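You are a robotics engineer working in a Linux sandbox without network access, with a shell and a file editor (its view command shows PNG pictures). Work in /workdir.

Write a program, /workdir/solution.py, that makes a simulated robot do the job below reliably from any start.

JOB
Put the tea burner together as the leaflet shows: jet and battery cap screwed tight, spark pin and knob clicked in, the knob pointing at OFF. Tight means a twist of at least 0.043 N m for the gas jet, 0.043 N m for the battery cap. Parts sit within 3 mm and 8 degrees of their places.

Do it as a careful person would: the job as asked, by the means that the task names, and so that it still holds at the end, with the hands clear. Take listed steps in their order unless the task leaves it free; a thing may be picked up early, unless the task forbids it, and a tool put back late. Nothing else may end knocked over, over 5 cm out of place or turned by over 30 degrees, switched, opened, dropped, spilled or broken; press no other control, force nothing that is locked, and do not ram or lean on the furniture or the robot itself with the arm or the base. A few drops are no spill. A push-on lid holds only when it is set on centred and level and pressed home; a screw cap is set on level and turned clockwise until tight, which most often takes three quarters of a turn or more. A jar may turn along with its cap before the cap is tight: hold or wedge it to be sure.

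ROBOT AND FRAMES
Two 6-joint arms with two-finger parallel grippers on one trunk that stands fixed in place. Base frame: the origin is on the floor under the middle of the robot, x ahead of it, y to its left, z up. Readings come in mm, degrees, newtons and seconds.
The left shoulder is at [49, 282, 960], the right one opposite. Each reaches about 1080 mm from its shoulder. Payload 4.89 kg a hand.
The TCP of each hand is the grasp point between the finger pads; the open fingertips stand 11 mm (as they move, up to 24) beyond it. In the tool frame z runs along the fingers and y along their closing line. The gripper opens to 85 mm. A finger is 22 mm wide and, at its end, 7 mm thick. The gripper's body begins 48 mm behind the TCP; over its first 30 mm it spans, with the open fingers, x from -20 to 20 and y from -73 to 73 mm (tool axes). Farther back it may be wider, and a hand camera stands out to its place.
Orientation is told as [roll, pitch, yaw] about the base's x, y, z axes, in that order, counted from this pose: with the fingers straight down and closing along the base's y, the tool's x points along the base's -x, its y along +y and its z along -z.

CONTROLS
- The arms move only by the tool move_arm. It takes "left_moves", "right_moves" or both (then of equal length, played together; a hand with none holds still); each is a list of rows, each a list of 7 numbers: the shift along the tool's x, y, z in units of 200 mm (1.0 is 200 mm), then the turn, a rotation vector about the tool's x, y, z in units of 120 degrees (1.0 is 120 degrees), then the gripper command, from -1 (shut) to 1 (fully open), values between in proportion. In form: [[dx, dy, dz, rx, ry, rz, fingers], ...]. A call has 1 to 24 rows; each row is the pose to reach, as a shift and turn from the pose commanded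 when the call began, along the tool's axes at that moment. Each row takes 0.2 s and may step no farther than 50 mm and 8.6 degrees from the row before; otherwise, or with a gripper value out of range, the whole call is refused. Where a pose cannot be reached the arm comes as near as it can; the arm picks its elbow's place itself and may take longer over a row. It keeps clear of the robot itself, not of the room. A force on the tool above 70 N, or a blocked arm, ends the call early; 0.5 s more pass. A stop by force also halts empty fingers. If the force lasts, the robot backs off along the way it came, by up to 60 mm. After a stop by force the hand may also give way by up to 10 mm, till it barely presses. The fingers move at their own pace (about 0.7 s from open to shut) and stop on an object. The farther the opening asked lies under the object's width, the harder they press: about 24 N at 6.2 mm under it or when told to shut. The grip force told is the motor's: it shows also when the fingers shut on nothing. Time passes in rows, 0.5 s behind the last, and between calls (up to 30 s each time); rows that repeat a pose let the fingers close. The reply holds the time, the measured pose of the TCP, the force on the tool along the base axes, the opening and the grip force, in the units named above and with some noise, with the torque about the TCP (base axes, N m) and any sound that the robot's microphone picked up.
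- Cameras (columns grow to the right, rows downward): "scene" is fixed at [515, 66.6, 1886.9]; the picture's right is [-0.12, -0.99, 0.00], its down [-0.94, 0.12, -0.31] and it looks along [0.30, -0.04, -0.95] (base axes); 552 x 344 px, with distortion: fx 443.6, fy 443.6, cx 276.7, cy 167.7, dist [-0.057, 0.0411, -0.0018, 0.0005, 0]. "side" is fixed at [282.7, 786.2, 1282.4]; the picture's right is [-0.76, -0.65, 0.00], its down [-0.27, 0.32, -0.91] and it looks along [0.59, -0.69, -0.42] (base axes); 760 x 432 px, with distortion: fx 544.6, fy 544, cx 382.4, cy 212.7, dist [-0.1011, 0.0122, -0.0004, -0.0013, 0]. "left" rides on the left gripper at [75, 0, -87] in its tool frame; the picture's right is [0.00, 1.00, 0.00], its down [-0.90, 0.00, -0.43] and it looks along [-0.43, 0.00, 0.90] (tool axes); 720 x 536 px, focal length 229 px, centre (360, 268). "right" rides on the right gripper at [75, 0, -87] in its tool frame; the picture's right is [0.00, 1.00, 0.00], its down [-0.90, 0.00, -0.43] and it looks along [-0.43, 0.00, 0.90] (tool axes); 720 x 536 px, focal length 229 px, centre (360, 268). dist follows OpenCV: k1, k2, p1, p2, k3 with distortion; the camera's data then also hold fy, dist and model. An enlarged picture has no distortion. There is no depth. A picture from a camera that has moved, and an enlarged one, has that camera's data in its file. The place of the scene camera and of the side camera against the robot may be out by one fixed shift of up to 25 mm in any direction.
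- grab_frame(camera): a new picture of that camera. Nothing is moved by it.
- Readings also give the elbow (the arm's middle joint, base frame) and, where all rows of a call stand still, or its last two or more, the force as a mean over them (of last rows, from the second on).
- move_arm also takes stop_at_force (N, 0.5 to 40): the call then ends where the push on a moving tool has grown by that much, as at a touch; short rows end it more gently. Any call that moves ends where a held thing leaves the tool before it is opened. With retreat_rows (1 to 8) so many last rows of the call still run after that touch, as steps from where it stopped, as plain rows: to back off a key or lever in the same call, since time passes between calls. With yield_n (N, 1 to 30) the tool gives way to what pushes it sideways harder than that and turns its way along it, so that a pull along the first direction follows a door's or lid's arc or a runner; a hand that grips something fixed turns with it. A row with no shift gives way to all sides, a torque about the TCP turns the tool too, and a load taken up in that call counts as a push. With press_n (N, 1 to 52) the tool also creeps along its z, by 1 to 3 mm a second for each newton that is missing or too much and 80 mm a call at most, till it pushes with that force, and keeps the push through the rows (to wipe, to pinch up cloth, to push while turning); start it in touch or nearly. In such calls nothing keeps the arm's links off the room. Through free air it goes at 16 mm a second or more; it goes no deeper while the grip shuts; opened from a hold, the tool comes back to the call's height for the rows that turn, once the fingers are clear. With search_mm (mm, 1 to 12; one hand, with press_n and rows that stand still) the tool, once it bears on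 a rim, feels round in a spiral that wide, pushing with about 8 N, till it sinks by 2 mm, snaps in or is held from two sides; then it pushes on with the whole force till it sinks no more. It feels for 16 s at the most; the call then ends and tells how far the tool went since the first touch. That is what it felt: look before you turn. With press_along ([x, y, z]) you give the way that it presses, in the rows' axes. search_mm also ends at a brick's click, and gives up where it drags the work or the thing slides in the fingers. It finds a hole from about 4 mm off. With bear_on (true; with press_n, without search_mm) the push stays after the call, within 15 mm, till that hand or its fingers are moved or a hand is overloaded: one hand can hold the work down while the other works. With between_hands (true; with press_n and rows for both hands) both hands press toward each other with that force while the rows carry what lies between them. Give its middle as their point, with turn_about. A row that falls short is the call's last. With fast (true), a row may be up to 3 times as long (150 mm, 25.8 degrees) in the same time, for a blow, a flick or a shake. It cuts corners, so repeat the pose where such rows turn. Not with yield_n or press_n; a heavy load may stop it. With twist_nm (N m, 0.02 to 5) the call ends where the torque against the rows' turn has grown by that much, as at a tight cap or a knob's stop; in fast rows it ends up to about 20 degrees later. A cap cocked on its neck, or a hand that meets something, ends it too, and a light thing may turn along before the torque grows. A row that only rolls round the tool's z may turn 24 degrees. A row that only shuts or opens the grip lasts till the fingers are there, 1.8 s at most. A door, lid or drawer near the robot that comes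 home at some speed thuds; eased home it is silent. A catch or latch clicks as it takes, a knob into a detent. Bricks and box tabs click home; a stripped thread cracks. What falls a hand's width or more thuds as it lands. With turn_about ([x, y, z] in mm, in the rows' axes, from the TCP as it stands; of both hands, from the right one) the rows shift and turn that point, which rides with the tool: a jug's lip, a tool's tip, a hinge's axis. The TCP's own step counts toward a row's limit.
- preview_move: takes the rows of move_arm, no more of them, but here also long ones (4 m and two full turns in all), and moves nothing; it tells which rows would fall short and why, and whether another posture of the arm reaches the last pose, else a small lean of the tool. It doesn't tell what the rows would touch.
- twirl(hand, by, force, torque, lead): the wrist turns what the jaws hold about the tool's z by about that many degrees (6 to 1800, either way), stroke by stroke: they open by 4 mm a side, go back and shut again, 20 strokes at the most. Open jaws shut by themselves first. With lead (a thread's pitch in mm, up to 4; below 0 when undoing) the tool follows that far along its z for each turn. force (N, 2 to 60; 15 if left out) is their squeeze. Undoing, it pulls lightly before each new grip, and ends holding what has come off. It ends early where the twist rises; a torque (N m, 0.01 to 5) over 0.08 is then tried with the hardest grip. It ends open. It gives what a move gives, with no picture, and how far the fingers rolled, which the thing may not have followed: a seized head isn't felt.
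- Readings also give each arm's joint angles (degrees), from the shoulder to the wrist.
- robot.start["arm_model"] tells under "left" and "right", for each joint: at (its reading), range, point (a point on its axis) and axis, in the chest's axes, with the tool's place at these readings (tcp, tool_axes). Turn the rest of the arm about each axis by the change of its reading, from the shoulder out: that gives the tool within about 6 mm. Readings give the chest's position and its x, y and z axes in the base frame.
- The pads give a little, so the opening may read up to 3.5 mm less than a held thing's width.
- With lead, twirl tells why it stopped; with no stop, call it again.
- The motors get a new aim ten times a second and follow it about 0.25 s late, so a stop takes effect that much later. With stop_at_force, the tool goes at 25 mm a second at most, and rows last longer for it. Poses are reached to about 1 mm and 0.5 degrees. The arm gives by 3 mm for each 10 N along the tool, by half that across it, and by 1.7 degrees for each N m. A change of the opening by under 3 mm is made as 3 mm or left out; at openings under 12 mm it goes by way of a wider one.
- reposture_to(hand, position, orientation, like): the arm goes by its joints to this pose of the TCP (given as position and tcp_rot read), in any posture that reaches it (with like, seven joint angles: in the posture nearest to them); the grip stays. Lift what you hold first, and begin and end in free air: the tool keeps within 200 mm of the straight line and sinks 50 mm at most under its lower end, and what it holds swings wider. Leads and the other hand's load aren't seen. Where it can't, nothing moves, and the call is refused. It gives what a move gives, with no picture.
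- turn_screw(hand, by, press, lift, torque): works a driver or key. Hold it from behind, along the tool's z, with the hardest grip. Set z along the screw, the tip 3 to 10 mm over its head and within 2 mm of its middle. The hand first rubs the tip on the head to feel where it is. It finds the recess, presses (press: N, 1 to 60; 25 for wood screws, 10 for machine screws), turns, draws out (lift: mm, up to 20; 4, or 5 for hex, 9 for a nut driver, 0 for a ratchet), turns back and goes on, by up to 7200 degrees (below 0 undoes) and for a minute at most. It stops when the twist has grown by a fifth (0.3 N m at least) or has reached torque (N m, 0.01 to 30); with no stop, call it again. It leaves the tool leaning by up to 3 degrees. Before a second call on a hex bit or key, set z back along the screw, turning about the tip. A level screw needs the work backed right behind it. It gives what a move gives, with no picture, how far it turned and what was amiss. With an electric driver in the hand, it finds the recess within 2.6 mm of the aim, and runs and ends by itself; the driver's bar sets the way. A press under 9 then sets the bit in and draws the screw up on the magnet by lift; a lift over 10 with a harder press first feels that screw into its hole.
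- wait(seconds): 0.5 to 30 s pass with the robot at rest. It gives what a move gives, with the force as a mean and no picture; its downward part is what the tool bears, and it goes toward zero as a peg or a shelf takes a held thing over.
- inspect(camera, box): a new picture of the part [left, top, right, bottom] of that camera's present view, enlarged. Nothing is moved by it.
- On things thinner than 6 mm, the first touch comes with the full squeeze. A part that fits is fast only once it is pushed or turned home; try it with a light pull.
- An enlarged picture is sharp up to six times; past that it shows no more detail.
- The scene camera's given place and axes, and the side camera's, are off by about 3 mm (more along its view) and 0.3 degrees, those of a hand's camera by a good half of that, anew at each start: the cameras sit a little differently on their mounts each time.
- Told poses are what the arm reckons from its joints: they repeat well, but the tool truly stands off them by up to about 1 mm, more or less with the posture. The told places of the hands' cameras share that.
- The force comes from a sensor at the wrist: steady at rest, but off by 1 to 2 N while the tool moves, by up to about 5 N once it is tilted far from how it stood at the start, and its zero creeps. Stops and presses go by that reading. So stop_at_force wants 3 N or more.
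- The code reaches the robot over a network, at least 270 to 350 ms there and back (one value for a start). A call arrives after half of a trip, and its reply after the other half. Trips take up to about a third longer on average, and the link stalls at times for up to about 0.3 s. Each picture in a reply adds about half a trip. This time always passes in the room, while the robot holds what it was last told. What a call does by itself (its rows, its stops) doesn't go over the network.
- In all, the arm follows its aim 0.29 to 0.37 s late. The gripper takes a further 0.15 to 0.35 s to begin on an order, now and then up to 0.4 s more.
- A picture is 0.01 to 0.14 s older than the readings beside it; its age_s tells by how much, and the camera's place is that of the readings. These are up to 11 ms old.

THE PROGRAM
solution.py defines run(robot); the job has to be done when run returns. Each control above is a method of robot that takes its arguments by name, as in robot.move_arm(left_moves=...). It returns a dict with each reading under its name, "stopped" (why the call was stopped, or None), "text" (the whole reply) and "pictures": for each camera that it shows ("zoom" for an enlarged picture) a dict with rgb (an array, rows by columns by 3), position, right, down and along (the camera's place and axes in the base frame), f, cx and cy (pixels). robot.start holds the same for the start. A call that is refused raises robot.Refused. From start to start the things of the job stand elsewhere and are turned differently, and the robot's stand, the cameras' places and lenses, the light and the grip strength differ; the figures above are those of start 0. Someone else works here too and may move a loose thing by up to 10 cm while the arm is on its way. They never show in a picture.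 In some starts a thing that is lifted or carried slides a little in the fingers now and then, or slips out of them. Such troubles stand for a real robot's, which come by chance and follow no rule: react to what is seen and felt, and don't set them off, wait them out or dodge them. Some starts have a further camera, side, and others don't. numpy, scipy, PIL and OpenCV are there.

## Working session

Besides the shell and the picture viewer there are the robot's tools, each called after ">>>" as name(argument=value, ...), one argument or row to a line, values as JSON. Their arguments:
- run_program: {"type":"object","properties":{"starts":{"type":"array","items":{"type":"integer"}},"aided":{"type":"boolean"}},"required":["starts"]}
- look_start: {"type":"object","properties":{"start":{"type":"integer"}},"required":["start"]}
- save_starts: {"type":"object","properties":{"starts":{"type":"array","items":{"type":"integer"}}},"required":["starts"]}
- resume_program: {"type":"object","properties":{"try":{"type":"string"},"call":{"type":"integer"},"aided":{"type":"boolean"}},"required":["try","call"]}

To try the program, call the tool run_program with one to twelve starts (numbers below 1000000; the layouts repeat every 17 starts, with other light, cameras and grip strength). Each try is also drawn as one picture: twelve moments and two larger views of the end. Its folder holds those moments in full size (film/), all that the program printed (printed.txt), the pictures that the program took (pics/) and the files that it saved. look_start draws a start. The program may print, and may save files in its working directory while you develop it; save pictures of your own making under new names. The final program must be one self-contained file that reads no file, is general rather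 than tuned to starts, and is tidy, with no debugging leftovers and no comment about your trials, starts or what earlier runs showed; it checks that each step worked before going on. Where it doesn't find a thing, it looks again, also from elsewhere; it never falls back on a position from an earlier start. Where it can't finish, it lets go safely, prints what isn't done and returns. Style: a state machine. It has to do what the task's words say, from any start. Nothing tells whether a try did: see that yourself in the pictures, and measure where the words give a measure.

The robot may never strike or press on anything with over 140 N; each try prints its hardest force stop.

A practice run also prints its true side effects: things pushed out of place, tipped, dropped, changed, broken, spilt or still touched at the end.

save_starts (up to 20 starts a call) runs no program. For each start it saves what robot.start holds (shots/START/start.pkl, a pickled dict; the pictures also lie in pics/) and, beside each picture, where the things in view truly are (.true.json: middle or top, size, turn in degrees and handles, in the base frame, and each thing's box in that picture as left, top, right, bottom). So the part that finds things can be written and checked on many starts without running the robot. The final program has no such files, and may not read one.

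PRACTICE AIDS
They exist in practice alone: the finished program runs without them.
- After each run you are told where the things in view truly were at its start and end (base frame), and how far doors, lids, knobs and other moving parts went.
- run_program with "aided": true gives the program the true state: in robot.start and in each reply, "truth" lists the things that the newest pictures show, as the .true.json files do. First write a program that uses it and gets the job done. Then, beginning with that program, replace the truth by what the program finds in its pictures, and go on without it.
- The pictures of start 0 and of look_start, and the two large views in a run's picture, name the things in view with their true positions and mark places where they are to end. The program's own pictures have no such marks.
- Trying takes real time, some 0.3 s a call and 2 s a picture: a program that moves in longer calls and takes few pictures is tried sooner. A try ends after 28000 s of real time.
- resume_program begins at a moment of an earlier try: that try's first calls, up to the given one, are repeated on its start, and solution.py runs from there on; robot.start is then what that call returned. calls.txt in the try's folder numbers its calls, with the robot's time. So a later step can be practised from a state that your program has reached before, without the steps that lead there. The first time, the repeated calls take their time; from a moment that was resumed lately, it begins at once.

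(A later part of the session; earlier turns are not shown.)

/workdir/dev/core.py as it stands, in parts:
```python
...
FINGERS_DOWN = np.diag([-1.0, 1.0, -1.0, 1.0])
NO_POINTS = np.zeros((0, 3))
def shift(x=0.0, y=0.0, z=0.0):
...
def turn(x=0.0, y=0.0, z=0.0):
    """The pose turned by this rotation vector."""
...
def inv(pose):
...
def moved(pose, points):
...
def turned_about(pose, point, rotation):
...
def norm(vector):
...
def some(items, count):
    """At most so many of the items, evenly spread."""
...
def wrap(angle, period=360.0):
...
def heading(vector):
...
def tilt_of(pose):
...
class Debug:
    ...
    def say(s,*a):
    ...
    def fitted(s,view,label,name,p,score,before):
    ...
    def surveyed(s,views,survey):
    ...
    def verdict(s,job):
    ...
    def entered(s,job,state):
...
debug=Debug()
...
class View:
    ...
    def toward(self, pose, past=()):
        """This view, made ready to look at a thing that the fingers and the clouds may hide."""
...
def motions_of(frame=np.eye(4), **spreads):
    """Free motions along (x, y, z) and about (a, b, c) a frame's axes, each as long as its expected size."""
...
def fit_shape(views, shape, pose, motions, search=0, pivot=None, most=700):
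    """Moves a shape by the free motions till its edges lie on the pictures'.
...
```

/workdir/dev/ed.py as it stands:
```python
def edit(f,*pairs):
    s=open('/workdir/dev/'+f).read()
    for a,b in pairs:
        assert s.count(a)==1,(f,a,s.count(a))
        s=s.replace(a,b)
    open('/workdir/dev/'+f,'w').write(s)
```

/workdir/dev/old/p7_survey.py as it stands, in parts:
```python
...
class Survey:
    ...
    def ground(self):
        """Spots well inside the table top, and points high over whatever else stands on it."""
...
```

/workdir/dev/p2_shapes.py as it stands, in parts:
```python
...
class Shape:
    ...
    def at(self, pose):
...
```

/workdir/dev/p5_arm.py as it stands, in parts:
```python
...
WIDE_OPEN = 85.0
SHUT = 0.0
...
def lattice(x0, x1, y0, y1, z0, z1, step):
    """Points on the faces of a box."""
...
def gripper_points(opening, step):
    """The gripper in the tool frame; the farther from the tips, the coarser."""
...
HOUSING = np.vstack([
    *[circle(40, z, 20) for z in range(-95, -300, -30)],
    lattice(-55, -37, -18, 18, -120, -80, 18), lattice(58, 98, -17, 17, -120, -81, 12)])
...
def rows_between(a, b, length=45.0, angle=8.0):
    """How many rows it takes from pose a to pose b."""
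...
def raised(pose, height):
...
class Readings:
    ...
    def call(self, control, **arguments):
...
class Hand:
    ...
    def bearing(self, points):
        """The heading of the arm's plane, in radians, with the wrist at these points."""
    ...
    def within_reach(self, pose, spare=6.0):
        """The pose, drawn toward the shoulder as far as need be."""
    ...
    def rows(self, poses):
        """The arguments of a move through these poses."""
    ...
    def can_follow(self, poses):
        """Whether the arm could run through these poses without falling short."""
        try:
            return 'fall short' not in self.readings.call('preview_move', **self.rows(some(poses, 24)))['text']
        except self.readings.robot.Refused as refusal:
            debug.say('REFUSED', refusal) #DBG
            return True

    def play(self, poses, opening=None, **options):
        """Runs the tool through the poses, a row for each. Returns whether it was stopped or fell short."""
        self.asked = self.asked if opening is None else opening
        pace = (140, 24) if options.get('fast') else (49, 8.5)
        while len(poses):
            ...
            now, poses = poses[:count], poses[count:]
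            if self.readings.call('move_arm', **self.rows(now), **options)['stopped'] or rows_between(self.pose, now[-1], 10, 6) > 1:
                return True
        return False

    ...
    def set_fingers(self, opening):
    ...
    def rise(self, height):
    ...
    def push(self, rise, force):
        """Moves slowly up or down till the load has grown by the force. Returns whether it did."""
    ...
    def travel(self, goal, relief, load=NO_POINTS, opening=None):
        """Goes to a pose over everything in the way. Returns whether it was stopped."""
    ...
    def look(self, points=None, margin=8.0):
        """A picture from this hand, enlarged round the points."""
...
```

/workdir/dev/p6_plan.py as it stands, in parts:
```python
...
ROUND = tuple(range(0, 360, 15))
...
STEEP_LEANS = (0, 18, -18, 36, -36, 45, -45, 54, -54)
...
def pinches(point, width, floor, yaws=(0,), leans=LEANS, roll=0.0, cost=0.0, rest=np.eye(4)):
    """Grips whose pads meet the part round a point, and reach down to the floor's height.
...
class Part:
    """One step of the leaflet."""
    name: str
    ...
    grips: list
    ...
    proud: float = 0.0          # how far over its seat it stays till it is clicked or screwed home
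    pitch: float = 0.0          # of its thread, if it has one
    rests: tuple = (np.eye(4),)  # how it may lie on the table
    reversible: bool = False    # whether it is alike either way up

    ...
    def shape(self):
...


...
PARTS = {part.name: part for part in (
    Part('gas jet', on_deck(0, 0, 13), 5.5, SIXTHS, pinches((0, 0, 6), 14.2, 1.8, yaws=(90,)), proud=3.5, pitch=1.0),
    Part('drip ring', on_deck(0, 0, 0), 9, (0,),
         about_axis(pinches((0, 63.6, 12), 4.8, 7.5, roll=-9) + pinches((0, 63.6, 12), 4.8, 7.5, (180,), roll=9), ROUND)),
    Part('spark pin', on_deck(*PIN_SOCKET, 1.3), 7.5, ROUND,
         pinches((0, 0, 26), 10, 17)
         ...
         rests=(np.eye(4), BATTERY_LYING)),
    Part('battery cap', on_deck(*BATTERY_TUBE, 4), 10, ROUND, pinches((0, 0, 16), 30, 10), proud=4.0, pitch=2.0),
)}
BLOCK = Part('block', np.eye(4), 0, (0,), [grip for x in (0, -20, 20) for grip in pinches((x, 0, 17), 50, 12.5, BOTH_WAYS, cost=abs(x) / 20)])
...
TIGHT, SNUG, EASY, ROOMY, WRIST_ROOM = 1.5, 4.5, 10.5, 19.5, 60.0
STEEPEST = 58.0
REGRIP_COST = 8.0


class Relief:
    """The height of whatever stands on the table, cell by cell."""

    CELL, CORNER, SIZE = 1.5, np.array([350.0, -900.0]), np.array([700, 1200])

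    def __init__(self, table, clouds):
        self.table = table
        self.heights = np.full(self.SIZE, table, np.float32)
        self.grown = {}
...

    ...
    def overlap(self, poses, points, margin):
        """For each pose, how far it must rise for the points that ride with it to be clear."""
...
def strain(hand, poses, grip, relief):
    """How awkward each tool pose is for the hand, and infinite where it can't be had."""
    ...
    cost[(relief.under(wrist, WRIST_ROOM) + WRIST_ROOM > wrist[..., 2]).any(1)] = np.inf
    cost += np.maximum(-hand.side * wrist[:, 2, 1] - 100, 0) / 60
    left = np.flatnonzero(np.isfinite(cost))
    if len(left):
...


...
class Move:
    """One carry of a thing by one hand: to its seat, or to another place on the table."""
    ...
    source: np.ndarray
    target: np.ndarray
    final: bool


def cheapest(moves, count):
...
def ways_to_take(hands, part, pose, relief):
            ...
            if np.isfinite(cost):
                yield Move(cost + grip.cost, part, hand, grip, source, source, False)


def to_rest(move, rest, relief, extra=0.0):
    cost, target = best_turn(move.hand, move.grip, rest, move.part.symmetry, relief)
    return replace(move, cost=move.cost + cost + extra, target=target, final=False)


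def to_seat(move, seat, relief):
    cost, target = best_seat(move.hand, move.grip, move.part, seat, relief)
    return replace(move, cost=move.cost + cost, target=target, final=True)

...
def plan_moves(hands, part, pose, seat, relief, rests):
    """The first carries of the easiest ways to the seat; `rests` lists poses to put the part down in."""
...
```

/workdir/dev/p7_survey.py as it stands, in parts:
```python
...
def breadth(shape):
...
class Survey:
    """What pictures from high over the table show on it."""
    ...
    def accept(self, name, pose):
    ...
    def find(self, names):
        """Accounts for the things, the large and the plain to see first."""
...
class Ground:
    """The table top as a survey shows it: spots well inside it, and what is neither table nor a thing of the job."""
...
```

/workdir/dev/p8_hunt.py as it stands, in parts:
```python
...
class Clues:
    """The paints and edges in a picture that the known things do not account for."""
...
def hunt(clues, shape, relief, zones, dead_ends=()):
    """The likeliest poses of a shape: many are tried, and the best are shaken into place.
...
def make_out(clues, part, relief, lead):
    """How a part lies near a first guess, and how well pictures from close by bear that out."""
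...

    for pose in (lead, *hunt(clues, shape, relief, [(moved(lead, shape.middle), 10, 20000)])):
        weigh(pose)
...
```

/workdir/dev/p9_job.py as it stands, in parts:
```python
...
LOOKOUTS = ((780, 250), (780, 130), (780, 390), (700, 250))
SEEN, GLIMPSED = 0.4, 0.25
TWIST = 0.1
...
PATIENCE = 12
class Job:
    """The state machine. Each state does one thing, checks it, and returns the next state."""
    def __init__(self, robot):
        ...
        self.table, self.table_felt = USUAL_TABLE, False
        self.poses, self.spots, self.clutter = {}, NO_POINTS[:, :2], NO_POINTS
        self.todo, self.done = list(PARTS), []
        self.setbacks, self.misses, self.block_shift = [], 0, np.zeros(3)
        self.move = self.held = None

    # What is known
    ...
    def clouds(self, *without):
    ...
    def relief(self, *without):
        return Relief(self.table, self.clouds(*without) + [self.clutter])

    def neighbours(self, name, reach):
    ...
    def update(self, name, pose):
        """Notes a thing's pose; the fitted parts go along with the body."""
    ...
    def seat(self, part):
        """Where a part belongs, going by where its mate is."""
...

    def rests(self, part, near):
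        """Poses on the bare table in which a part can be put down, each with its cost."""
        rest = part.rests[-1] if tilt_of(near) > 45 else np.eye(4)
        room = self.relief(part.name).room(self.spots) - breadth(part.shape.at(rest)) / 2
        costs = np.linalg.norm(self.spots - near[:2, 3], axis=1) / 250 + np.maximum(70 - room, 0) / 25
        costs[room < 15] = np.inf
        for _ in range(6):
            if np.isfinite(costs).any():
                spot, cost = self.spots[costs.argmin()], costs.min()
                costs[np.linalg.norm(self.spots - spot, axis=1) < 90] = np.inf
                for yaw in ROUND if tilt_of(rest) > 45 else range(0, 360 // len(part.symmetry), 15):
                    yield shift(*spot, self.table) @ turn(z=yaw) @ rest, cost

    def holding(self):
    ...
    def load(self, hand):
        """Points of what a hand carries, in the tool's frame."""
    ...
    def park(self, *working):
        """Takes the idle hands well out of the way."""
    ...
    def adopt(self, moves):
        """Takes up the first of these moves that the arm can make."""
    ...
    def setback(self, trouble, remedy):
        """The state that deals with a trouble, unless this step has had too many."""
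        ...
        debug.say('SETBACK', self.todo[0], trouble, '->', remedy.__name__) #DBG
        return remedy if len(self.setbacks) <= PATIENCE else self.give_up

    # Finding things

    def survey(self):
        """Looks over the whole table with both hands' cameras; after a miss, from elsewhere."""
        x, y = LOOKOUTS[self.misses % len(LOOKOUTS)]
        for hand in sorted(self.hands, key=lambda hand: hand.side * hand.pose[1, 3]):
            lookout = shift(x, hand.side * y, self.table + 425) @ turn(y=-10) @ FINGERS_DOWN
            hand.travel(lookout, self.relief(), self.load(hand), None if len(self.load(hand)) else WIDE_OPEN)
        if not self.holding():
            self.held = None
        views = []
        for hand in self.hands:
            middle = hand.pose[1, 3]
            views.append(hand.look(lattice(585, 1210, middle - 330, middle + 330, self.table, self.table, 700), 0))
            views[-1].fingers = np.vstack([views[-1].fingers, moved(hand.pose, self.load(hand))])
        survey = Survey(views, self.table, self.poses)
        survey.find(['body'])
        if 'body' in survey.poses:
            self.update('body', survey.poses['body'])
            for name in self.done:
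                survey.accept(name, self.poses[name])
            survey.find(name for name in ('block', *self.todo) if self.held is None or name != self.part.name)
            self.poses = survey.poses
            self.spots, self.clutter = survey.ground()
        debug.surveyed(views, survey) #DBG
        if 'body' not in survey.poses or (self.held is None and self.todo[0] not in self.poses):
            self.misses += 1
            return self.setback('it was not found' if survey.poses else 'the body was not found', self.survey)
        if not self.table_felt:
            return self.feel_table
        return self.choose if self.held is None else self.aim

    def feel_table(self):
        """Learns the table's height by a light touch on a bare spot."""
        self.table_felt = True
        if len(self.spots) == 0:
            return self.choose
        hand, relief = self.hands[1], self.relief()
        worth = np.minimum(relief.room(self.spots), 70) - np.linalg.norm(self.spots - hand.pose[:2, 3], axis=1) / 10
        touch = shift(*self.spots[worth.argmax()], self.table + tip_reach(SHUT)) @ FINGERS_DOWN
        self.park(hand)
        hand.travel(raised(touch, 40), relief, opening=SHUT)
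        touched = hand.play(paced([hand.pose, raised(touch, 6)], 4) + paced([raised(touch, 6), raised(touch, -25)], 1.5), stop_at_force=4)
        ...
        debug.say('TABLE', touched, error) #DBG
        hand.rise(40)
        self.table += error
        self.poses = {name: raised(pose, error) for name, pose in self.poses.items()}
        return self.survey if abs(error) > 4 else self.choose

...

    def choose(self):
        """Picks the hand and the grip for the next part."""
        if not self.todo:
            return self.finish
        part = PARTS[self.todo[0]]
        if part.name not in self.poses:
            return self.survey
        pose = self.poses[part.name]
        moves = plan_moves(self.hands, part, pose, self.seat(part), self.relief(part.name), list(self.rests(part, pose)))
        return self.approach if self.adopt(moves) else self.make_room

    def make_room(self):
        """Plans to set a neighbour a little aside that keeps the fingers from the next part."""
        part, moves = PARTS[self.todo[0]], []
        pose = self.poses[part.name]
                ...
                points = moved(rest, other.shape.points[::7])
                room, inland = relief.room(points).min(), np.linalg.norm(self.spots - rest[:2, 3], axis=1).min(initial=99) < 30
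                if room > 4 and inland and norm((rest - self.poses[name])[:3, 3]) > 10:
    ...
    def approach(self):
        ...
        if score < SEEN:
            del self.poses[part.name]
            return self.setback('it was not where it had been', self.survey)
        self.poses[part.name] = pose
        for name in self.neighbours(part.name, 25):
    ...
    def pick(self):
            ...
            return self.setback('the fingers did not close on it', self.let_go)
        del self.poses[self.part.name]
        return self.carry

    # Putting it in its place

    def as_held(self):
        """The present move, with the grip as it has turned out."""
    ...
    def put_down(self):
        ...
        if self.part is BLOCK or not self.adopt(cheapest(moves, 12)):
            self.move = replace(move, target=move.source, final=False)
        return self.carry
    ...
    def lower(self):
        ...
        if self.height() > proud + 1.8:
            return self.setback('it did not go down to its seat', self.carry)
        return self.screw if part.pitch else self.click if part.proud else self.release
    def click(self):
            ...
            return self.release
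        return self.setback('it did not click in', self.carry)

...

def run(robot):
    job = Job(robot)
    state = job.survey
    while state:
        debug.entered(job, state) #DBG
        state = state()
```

```bash
cd /workdir/dev && python - <<'E'
from ed import edit
edit('p8_hunt.py',("[(moved(lead, shape.middle), 10, 20000)]","[(moved(lead, shape.middle), 6 + breadth(shape) / 10, 25000)]"))
edit('p6_plan.py',
('''    pitch: float = 0.0          # of its thread, if it has one
''','''    pitch: float = 0.0          # of its thread, if it has one
    turns: float = 0.0          # that its thread takes
'''),
("proud=3.5, pitch=1.0)","proud=3.5, pitch=1.0, turns=3)"),("proud=4.0, pitch=2.0)","proud=4.0, pitch=2.0, turns=2)"),
('''    """The height of whatever stands on the table, cell by cell."""
''','''    """The height of whatever stands on the table, cell by cell, and the tool poses at which a hand has met something."""
'''),
('''    def __init__(self, table, clouds):
        self.table = table
''','''    def __init__(self, table, clouds, bumps=()):
        self.table, self.bumps = table, bumps
'''),
('''    cost += np.maximum(-hand.side * wrist[:, 2, 1] - 100, 0) / 60
''','''    cost += np.maximum(-hand.side * wrist[:, 2, 1] - 100, 0) / 60 + (4 * poses[:, 2, 1]) ** 2
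    for bump in relief.bumps:
        alike = np.abs((poses * bump)[:, :3, :3].sum(1)).min(1) > 0.985
        cost += BUMP_COST * (alike & (np.linalg.norm((poses - bump)[:, :3, 3], axis=1) < 15))
'''),
("REGRIP_COST = 8.0\n","REGRIP_COST = 8.0\nBUMP_COST = 8.0\n"),
('''    target: np.ndarray
    final: bool
''','''    target: np.ndarray
    final: bool = False
    tipping: bool = False       # whether the thing is left to drop onto its foot
'''),
("grip, source, source, False)","grip, source, source)"),
("target=target, final=False)","target=target, final=False, tipping=False)"),
("target=target, final=True)","target=target, final=True, tipping=False)"))
s=open('p6_plan.py').read().rstrip()+'''


def grips_when_fallen(part, pose):
    """Grips across the widest place of a fallen part, each with the heading of its top and the tool's lean toward that."""
    points = moved(pose, part.shape.points)
    for yaw in [heading(pose[:3, 2])] if tilt_of(pose) < 155 else heading(pose[:3, 1]) + np.array(ROUND[::2]):
        across = turn(z=yaw)[:3, 1]
        reach = points @ across
        width, middle = np.ptp(reach), (reach.min() + reach.max()) / 2
        point = np.mean([points[side * (reach - middle) > width / 2 - 0.4].mean(0) for side in (-1, 1)], 0)
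        floor = max(points[:, 2].min() + 1.2, point[2] - 6)
        for grip in pinches(point, width, floor, (yaw, yaw + 180), STEEP_LEANS, rest=pose) if width < WIDE_OPEN - 12 else ():
            x, _, z = -(turn(z=-yaw) @ pose @ grip.tool)[:3, 2]
            yield grip, yaw, math.degrees(math.atan2(x, z))


def plan_righting(hands, part, pose, relief, spots):
    """Carries that take a fallen part and set it down nearer upright."""
    moves = []
    for grip, yaw, lean in grips_when_fallen(part, pose):
        fingers = moved(grip.tool, gripper_points(round(grip.width), 4))
        for hand, last_lean in ((hand, last_lean) for hand in hands for last_lean in (18, 36, 45, 54)):
            swung = min(tilt_of(pose), lean + last_lean)
            left = tilt_of(pose) - swung
            if left > 25 and swung < 85:
                continue
            attitude = turn(y=-swung) @ turn(z=-yaw) @ shift(*-moved(pose, part.shape.middle)) @ pose
            foot, tips = (moved(attitude, points)[:, 2].min() for points in (part.shape.points, fingers))
            fall = max(foot - tips + 1, 0)
            cost = grip.cost + left / 4 + fall / 4 + strain(hand, pose[None] @ grip.tool, grip, relief)[0]
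            for spot, extra in spots if np.isfinite(cost) else ():
                targets = np.array([shift(*spot, relief.table - foot + fall) @ turn(z=a) @ attitude for a in ROUND])
                costs = strain(hand, targets @ grip.tool, grip, relief)
                moves.append(Move(cost + extra + costs.min(), part, hand, grip, pose, targets[costs.argmin()], tipping=True))
    return cheapest(moves, 24)


'''
open('p6_plan.py','w').write(s)

edit('p9_job.py',
('''        self.poses, self.spots, self.clutter = {}, NO_POINTS[:, :2], NO_POINTS
        self.todo, self.done = list(PARTS), []
        self.setbacks, self.misses, self.block_shift = [], 0, np.zeros(3)
        self.move = self.held = None
''','''        self.poses, self.ground, self.colours = {}, None, {}
        self.todo, self.done = list(PARTS), []
        self.block_shift = np.zeros(3)
        self.move = self.held = None
        self.begin_step()

    def begin_step(self):
        self.setbacks, self.bumps, self.dead_ends, self.misses = [], [], [], 0
        self.lost_at = None
'''),
('''        return Relief(self.table, self.clouds(*without) + [self.clutter])
''','''        return Relief(self.table, self.clouds(*without) + ([self.ground.clutter] if self.ground else []), self.bumps)

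    def clues(self, hand, view, near):
        known = {name: pose for name, pose in self.poses.items() if name != self.todo[0]}
        return Clues(view, self.colours[hand.name], self.ground, known, near)
'''),
('''    def rests(self, part, near):
        """Poses on the bare table in which a part can be put down, each with its cost."""
        rest = part.rests[-1] if tilt_of(near) > 45 else np.eye(4)
        room = self.relief(part.name).room(self.spots) - breadth(part.shape.at(rest)) / 2
        costs = np.linalg.norm(self.spots - near[:2, 3], axis=1) / 250 + np.maximum(70 - room, 0) / 25
        costs[room < 15] = np.inf
        for _ in range(6):
            if np.isfinite(costs).any():
                spot, cost = self.spots[costs.argmin()], costs.min()
                costs[np.linalg.norm(self.spots - spot, axis=1) < 90] = np.inf
                for yaw in ROUND if tilt_of(rest) > 45 else range(0, 360 // len(part.symmetry), 15):
                    yield shift(*spot, self.table) @ turn(z=yaw) @ rest, cost
''','''    def seated(self, part, pose):
        """Whether a part in this pose is in its place."""
        error = inv(self.seat(part)) @ pose
        askew = 0 if part.pitch else abs(wrap(heading(error[:3, 0]), 360 / len(part.symmetry))) * (part.symmetry != ROUND)
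        return norm((moved(error, part.shape.middle) - part.shape.middle)[:2]) < 3 and abs(error[2, 3]) < 3 \\
            and tilt_of(error) < 7 and askew < 6

    def bare_spots(self, part, near, count):
        """Places on the table with room for a part, each with its cost."""
        spots = self.ground.spots
        room = self.relief(part.name).room(spots) - max(breadth(part.shape.at(rest)) for rest in part.rests) / 2
        costs = np.linalg.norm(spots - near[:2, 3], axis=1) / 250 + np.maximum(70 - room, 0) / 25
        costs[room < 15] = np.inf
        for _ in range(count):
            if np.isfinite(costs).any():
                spot = spots[costs.argmin()]
                yield spot, costs.min()
                costs[np.linalg.norm(spots - spot, axis=1) < 90] = np.inf

    def rests(self, part, near):
        """Poses on the bare table in which a part can be put down, each with its cost."""
        rest = part.rests[-1] if tilt_of(near) > 45 else np.eye(4)
        yaws = ROUND if tilt_of(rest) > 45 else range(0, 360 // len(part.symmetry), 15)
        return [(shift(*spot, self.table) @ turn(z=yaw) @ rest, cost) for spot, cost in self.bare_spots(part, near, 6) for yaw in yaws]
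'''),
('''        return remedy if len(self.setbacks) <= PATIENCE else self.give_up
''','''        return remedy if len(self.setbacks) <= PATIENCE else self.give_up

    def try_again(self, trouble):
        """Offers the held part to its seat anew: as before, then turned otherwise, then with another grip."""
        tries = self.setbacks.count(trouble)
        if tries:
            self.bumps.append(self.move.target @ inv(self.held))
        return self.setback(trouble, (self.carry, self.aim, self.put_down)[tries % 3])
'''))
s=open('p9_job.py').read()
def sect(s,a,b,new):
    i=s.index('    def %s('%a); j=s.index(b,i); return s[:i]+new+s[j:]
s=sect(s,'survey','    def feel_table','''    def survey(self):
        """Looks over the whole table with both hands' cameras; after a miss, from elsewhere."""
        x, y = LOOKOUTS[self.misses % len(LOOKOUTS)]
        for hand in sorted(self.hands, key=lambda hand: hand.side * hand.pose[1, 3]):
            lookout = shift(x, hand.side * y, self.table + 425) @ turn(y=-10) @ FINGERS_DOWN
            hand.travel(lookout, self.relief(), self.load(hand), None if len(self.load(hand)) else WIDE_OPEN)
        if self.held is not None and not self.holding():
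            return self.setback('it slipped out of the fingers', self.let_go)
        views = []
        for hand in self.hands:
            middle = hand.pose[1, 3]
            views.append(hand.look(lattice(585, 1210, middle - 330, middle + 330, self.table, self.table, 700), 0))
            views[-1].fingers = np.vstack([views[-1].fingers, moved(hand.pose, self.load(hand))])
        survey, part = Survey(views, self.table, self.poses), PARTS[self.todo[0]]
        survey.find(['body'])
        if 'body' not in survey.poses:
            self.misses += 1
            return self.setback('the body was not found', self.survey)
        if 'body' not in self.poses or rows_between(self.poses['body'], survey.poses['body'], 6, 2) > 1:
            self.update('body', survey.poses['body'])
        for name in self.done:
            survey.accept(name, self.poses[name])
        loose = [name for name in ('block', *self.todo) if self.held is None or name != self.part.name]
        survey.find(loose)
        debug.surveyed(views, survey) #DBG
        self.poses.update({name: survey.poses[name] for name in loose if name in survey.poses})
        self.colours = {hand.name: chart.colour for hand, chart in zip(self.hands, survey.charts)}
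        if self.ground is None or (self.lost_at is None and set(loose) <= set(survey.poses)):
            self.ground = Ground(survey)
        if not self.table_felt:
            return self.feel_table
        if self.held is not None:
            return self.aim
        if self.lost_at is not None:
            zones = [(self.lost_at, 90 + 25 * self.misses, 60000)]
            zones += [(survey.poses[part.name][:3, 3], 15, 5000)] if part.name in survey.poses else []
            clues = [self.clues(hand, view, np.append(self.lost_at[:2], self.table + 30)) for hand, view in zip(self.hands, views)]
            self.poses[part.name] = hunt(clues, part.shape, self.relief(part.name), zones, self.dead_ends[-2:])[0]
            debug.say('LEAD', part.name, self.poses[part.name]) #DBG
            return self.search
        if part.name not in self.poses:
            self.misses += 1
            return self.setback('it was not found', self.survey)
        return self.choose

    def search(self):
        """Looks from two sides at where the next part may be, and works out how it lies."""
        part, relief = PARTS[self.todo[0]], self.relief()
        lead, clues = self.poses[part.name], []
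        place = moved(lead, part.shape.middle)
        hand = max(self.hands, key=lambda hand: hand.side * place[1])
        self.park(hand)
        for side in (-1, 1):
            yaw = math.degrees(hand.bearing(place)) + side * (40, 20, 60)[self.misses % 3]
            spot = hand.within_reach(shift(*place) @ turn(z=yaw) @ turn(y=-10) @ FINGERS_DOWN, 70)
            lift = max(relief.overlap(spot, np.vstack([gripper_points(round(WIDE_OPEN), 4), HOUSING]), ROOMY) + 35, 100)
            hand.travel(hand.within_reach(raised(spot, lift)), relief, opening=WIDE_OPEN)
            clues.append(self.clues(hand, hand.look(moved(lead, some(part.shape.points, 500)), 25 + breadth(part.shape) / 8), place))
        pose, score = make_out(clues, part, self.relief(part.name), lead)
        debug.fitted(clues[-1].view, 'made out', part.name, pose, score, lead) #DBG
        if score > GLIMPSED and self.move and self.move.final and self.part is part and self.seated(part, pose):
            self.poses[part.name] = self.move.target
            return self.next_step
        if score < SEEN:
            del self.poses[part.name]
            self.dead_ends.append(place)
            self.misses += 1
            return self.setback('it was not found again', self.survey)
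        self.poses[part.name], self.lost_at = pose, None
        return self.choose

''')
s=s.replace('''        if len(self.spots) == 0:
            return self.choose
        hand, relief = self.hands[1], self.relief()
        worth = np.minimum(relief.room(self.spots), 70) - np.linalg.norm(self.spots - hand.pose[:2, 3], axis=1) / 10
        touch = shift(*self.spots[worth.argmax()]''','''        hand, relief, spots = self.hands[1], self.relief(), self.ground.spots
        if len(spots) == 0:
            return self.choose
        worth = np.minimum(relief.room(spots), 70) - np.linalg.norm(spots - hand.pose[:2, 3], axis=1) / 10
        touch = shift(*spots[worth.argmax()]''')
s=sect(s,'choose','    def make_room','''    def choose(self):
        """Picks the hand and the grip for the next part."""
        part = PARTS[self.todo[0]]
        if part.name not in self.poses:
            return self.survey
        pose, relief = self.poses[part.name], self.relief(part.name)
        if self.adopt(plan_moves(self.hands, part, pose, self.seat(part), relief, self.rests(part, pose))):
            return self.approach
        fallen = tilt_of(pose) > 45 and all(tilt_of(rest) < 45 for rest in part.rests)
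        if fallen and self.adopt(plan_righting(self.hands, part, pose, relief, list(self.bare_spots(part, pose, 3)))):
            return self.approach
        return self.make_room

''')
s=s.replace("np.linalg.norm(self.spots - rest[:2, 3], axis=1)","np.linalg.norm(self.ground.spots - rest[:2, 3], axis=1)")
s=s.replace('''            del self.poses[part.name]
            return self.setback('it was not where it had been', self.survey)
''','''            trouble = 'it was not where it had been'
            if trouble in self.setbacks and part.name == self.todo[0]:
                self.lost_at = moved(move.source, part.shape.middle)
                self.misses += 1
            return self.setback(trouble, self.survey)
''')
s=s.replace('''            hand.rise(40)
            return self.setback('something was in the way of the fingers', self.survey)
''','''            hand.rise(40)
            self.bumps.append(tool)
            return self.setback('something was in the way of the fingers', self.choose)
''')
s=s.replace('''        del self.poses[self.part.name]
        return self.carry
''','''        del self.poses[self.part.name]
        if self.part.proud and norm((move.source - self.seat(self.part))[:3, 3]) < 6 and hand.push(8, 8):
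            move.target, move.final = move.source, True
            return self.unscrew if self.part.pitch else self.click
        return self.carry
''')
s=s.replace("self.move = replace(move, target=move.source, final=False)","self.move = replace(move, target=move.source, final=False, tipping=False)")
s=s.replace("return self.setback('it did not go down to its seat', self.carry)","return self.try_again('it did not go down to its seat')")
s=s.replace("return self.setback('it did not click in', self.carry)","return self.try_again('it did not click in')")
s=sect(s,'screw','def run(','''    def wind(self, amount, torque):
        """Turns the held part clockwise, or back for an amount below zero, stroke by stroke.

        Returns how far it went, and whether the twist rose by the torque twice in a row.
        """
        part, hand, move = self.part, self.hand, self.move
        way, start = math.copysign(1, amount), min(self.height(), part.proud)
        axis, home = move.target[:3, 3], move.target @ inv(self.held)
        turned, angle, stopped, tight = 0.0, 0.0, False, False

        def tool(at, done):
            height = np.clip(start - way * (0.7 + part.pitch * done / 360), 0, part.proud + 1)
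            return raised(turned_about(home, axis, turn(z=-way * at)), height)

        angles = np.arange(-360, 361, 5)
        barred = angles[~np.isfinite(strain(hand, np.array([tool(a, 0) for a in angles]), move.grip, self.relief()))]
        first, last = barred[barred < -10].max(initial=-320) + 5, barred[barred > 10].min(initial=320) - 5
        step = 360 / len(part.symmetry)
        debug.say('SWEEP', first, last) #DBG
        while turned < abs(amount) and last - first >= step + 20 and not tight:
            if last - angle < (20 if stopped else 5):
                back = angle - (angle - first) // step * step
                hand.set_fingers(move.grip.opening)
                hand.play([tool(a, turned) for a in (*np.arange(angle, back, -15)[1:], back, back)], fast=True)
                hand.set_fingers(SHUT)
                angle = back
                if abs(hand.opening - move.grip.width) > 3:
                    break
            confirming, goal = stopped, min(last, angle + 20) if stopped else last
            path = np.linspace(angle, goal, math.ceil((goal - angle) / (2 if confirming else 7.5)) + 1)[1:]
            stopped = hand.play([tool(a, turned + a - angle) for a in path], twist_nm=torque)
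            reached = last + 15 - (last + 15 + way * (heading(hand.pose[:3, 1]) - heading(home[:3, 1]))) % 360
            turned, angle, tight = turned + reached - angle, reached, stopped and confirming
            debug.say('STROKE', stopped, 'angle', angle, 'turned', turned, 'height', self.height()) #DBG
        move.target = move.target @ turn(z=-way * angle)
        return turned, tight

    def screw(self):
        """Screws the part on till it is tight, which must not be long before the thread's end."""
        length = 360 * self.part.turns
        turned, tight = self.wind(length + 720, TWIST)
        debug.say('TIGHT', self.part.name, tight, turned, self.height()) #DBG
        if not self.holding():
            return self.setback('it came off its thread', self.let_go)
        if tight and turned > length - 240:
            return self.release
        return self.setback('it sat askew on its thread' if tight else 'it did not come tight', self.unscrew)

    def unscrew(self):
        """Takes the part off its thread for a fresh start."""
        self.wind(-360 * self.part.turns - 90, 5 * TWIST)
        if not self.holding():
            return self.setback('it came off its thread', self.let_go)
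        if self.hand.push(8, 8):
            return self.setback('it stuck on its thread', self.unscrew)
        return self.try_again('it had to be unscrewed')

    def release(self):
        hand, move = self.hand, self.move
        self.poses[self.part.name], self.held = move.target, None
        self.block_shift += (move.target - move.source)[:3, 3] * (self.part is BLOCK)
        hand.set_fingers(move.grip.opening)
        hand.rise(45)
        if move.tipping:
            self.lost_at = move.target[:3, 3]
        return self.check if move.final else self.setback('it had to be gripped anew', self.search if move.tipping else self.choose)

    def check(self):
        """Looks whether the part sits in its place; in doubt, it is looked at from two more sides."""
        part, hand, move = self.part, self.hand, self.move
        view = hand.look(moved(move.target, part.shape.points[::20]), 15).toward(move.target, self.clouds(part.name))
        turning = {} if part.symmetry == ROUND else {'c': 30 if part.pitch else 8}
        pose, score = fit_shape([view], part.shape, move.target, motions_of(x=4, y=4, **turning, z=2, a=3, b=3), 2 + len(turning))
        debug.fitted(view, 'check', part.name, pose, score, move.target) #DBG
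        if score > SEEN and self.seated(part, pose):
            return self.next_step
        self.lost_at = move.target[:3, 3]
        return self.setback('it was not seen in its place', self.search)

    def next_step(self):
        self.done.append(self.todo.pop(0))
        self.begin_step()
        return self.choose if self.todo else self.finish

    # Troubles, and the end

    def let_go(self):
        """Opens a hand that has lost its part, and backs off to look again."""
        if self.part.name == self.todo[0]:
            self.lost_at = moved(self.hand.pose @ self.held, self.part.shape.middle)
        self.held = None
        self.hand.set_fingers(self.move.grip.opening)
        self.hand.rise(45)
        return self.survey

    def give_up(self):
        """Sets down what is held: on the bare table if that works, else where it is."""
        if self.holding():
            fast = self.move.final and self.height() < self.part.entry and self.hand.push(8, 8)
            if not fast and len(self.setbacks) == PATIENCE + 1:
                return self.put_down
            self.hand.push(self.table - self.hand.pose[2, 3], 4)
            self.let_go()
        return self.finish

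    def finish(self):
        if self.todo:
            print(f'Stopped at the {self.todo[0]}: {self.setbacks[PATIENCE]}. Not done: {", ".join(self.todo)}.')
        else:
            print('The tea burner is put together.')
        self.park()
        debug.verdict(self) #DBG


''')
s=s[:s.index('def run(')]+'''def run(robot):
    job = Job(robot)
    state = job.survey
    while state:
        debug.entered(job, state) #DBG
        state = state()
'''
open('p9_job.py','w').write(s)
edit('p5_arm.py',('''        except self.readings.robot.Refused as refusal:
            debug.say('REFUSED', refusal) #DBG
            return True
''','''        except self.readings.robot.Refused:
            return True
'''),
('''            if self.readings.call('move_arm', **self.rows(now), **options)['stopped'] or rows_between(self.pose, now[-1], 10, 6) > 1:
                return True
''','''            try:
                stopped = self.readings.call('move_arm', **self.rows(now), **options)['stopped']
            except self.readings.robot.Refused:
                debug.say('REFUSED') #DBG
                return True
            if stopped or rows_between(self.pose, now[-1], 10, 6) > 1:
                return True
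'''))
E
grep -n "def settle" -A16 p7_survey.py
```

```text
116:def settle(view, name, pose, reach, past, trust_turn=False):
117-    """Fits a resting thing to a picture, trying each turn of it that looks much alike from above."""
118-    shape, view = SHAPES[name], view.toward(pose, past)
119-    points = moved(pose, shape.points)
120-    middle = (points.min(0) + points.max(0)) / 2
121-    period = 360 // len(PARTS[name].symmetry) if name in PARTS and tilt_of(pose) < 45 else 360
122-    if period == 360 // len(ROUND):
123-        return fit_shape([view], shape, pose, motions_of(x=reach, y=reach), 2)
124-    turns = (0,) if trust_turn else range(0, period, 20) if is_round(points) else BOTH_WAYS
125-    spread = 4 if trust_turn else 12
126-    fits = [fit_shape([view], shape, turned_about(pose, middle, turn(z=a)), motions_of(x=reach, y=reach, c=spread), 3) for a in turns]
127-    return max(fits, key=lambda fit: fit[1])
128-
129-
130-class Survey:
131-    """What pictures from high over the table show on it."""
132-
```

```bash
cd /workdir/dev && ls -la && cat build.sh mk.sh && wc -l p*.py dbg.py
```

```text
total 456
drwxr-xr-x 3 agent agent  4096 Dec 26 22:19 .
drwxr-xr-x 8 agent agent  4096 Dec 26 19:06 ..
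-rw-r--r-- 1 agent agent   584 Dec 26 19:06 aid.py
-rw-r--r-- 1 agent agent    56 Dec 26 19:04 build.sh
-rw-r--r-- 1 agent agent  2520 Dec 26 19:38 c1.py
-rw-r--r-- 1 agent agent 91893 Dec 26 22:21 core.py
-rw-r--r-- 1 agent agent  5829 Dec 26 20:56 dbg.py
-rw-r--r-- 1 agent agent  1295 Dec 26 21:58 dr.py
-rw-r--r-- 1 agent agent  3291 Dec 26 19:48 dv.py
-rw-r--r-- 1 agent agent   435 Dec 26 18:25 e1.py
-rw-r--r-- 1 agent agent  1522 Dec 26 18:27 e2.py
-rw-r--r-- 1 agent agent  1136 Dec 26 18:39 e3.py
-rw-r--r-- 1 agent agent  1055 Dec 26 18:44 e4.py
-rw-r--r-- 1 agent agent  1233 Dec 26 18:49 e5.py
-rw-r--r-- 1 agent agent   191 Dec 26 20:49 ed.py
-rw-r--r-- 1 agent agent  1871 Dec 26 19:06 fake.py
-rw-r--r-- 1 agent agent   504 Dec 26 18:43 kin0.py
-rw-r--r-- 1 agent agent  1318 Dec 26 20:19 lg.py
-rw-r--r-- 1 agent agent  2761 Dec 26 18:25 lib0.py
-rw-r--r-- 1 agent agent  1012 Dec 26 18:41 m1.py
-rw-r--r-- 1 agent agent   369 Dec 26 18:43 m2.py
-rw-r--r-- 1 agent agent   874 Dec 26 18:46 m3.py
-rw-r--r-- 1 agent agent  1270 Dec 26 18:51 m4.py
-rw-r--r-- 1 agent agent  2091 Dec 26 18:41 meas.py
-rw-r--r-- 1 agent agent   401 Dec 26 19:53 mk.sh
-rw-r--r-- 1 agent agent   846 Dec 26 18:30 mont.py
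drwxr-xr-x 2 agent agent  4096 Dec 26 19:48 old
-rw-r--r-- 1 agent agent  2260 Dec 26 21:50 p1_geometry.py
-rw-r--r-- 1 agent agent  6262 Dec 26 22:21 p2_shapes.py
-rw-r--r-- 1 agent agent  3556 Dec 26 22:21 p3_parts.py
-rw-r--r-- 1 agent agent  8373 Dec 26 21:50 p4_vision.py
-rw-r--r-- 1 agent agent 12660 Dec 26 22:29 p5_arm.py
-rw-r--r-- 1 agent agent 14045 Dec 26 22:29 p6_plan.py
-rw-r--r-- 1 agent agent 11536 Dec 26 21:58 p7_survey.py
-rw-r--r-- 1 agent agent  8625 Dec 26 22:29 p8_hunt.py
-rw-r--r-- 1 agent agent 27974 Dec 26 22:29 p9_job.py
-rw-r--r-- 1 agent agent   119 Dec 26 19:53 resume.py
-rw-r--r-- 1 agent agent  1282 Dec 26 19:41 s1.py
-rw-r--r-- 1 agent agent  1534 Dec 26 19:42 s2.py
-rw-r--r-- 1 agent agent   845 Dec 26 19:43 s3.py
-rw-r--r-- 1 agent agent  1147 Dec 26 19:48 s4.py
-rw-r--r-- 1 agent agent   965 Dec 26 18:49 t1.py
-rw-r--r-- 1 agent agent  1007 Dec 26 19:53 t10.py
-rw-r--r-- 1 agent agent   860 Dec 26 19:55 t11.py
-rw-r--r-- 1 agent agent  1439 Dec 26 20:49 t12.py
-rw-r--r-- 1 agent agent  1485 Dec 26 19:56 t13.py
-rw-r--r-- 1 agent agent   453 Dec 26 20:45 t14.py
-rw-r--r-- 1 agent agent  1014 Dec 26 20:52 t15.py
-rw-r--r-- 1 agent agent   298 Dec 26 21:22 t16.py
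-rw-r--r-- 1 agent agent   935 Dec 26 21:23 t17.py
-rw-r--r-- 1 agent agent  1152 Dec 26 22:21 t18.py
-rw-r--r-- 1 agent agent   741 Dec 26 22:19 t19.py
-rw-r--r-- 1 agent agent  1225 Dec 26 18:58 t2.py
-rw-r--r-- 1 agent agent   437 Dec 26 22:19 t20.py
-rw-r--r-- 1 agent agent   831 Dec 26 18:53 t3.py
-rw-r--r-- 1 agent agent   761 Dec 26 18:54 t4.py
-rw-r--r-- 1 agent agent   931 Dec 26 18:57 t5.py
-rw-r--r-- 1 agent agent  1538 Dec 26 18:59 t6.py
-rw-r--r-- 1 agent agent  1029 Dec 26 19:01 t7.py
-rw-r--r-- 1 agent agent  1051 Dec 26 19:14 t8.py
-rw-r--r-- 1 agent agent  1060 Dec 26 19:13 t9.py
-rw-r--r-- 1 agent agent   385 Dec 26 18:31 vs.py
-rw-r--r-- 1 agent agent  1199 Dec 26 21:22 vw.py
-rw-r--r-- 1 agent agent   730 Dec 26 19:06 x1.py
-rw-r--r-- 1 agent agent  2239 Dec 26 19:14 x2.py
-rw-r--r-- 1 agent agent  4535 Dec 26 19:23 x3.py
-rw-r--r-- 1 agent agent   573 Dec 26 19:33 x4.py
-rw-r--r-- 1 agent agent    19 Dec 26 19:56 x5.py
-rw-r--r-- 1 agent agent   470 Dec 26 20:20 x6.py
-rw-r--r-- 1 agent agent  1201 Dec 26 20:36 x7.py
-rw-r--r-- 1 agent agent  2572 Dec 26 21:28 x8.py
cd /workdir/dev; cat p1*.py dbg.py p[2-9]*.py > core.py
# mk.sh [experiment.py] [checkpoint.pkl]
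cd /workdir/dev; sh build.sh; cat core.py > ../solution.py
if [ -n "$2" ]; then python -c "
import base64,zlib;print('import base64,zlib\nCK=pickle.loads(zlib.decompress(base64.b64decode(%r)))'%base64.b64encode(zlib.compress(open('$2','rb').read())))" >> ../solution.py; fi
if [ -n "$1" ]; then cat $1 >> ../solution.py; fi
python -m py_compile ../solution.py
    92 p1_geometry.py
   146 p2_shapes.py
    56 p3_parts.py
   151 p4_vision.py
   266 p5_arm.py
   281 p6_plan.py
   209 p7_survey.py
   146 p8_hunt.py
   530 p9_job.py
    79 dbg.py
  1956 total
```

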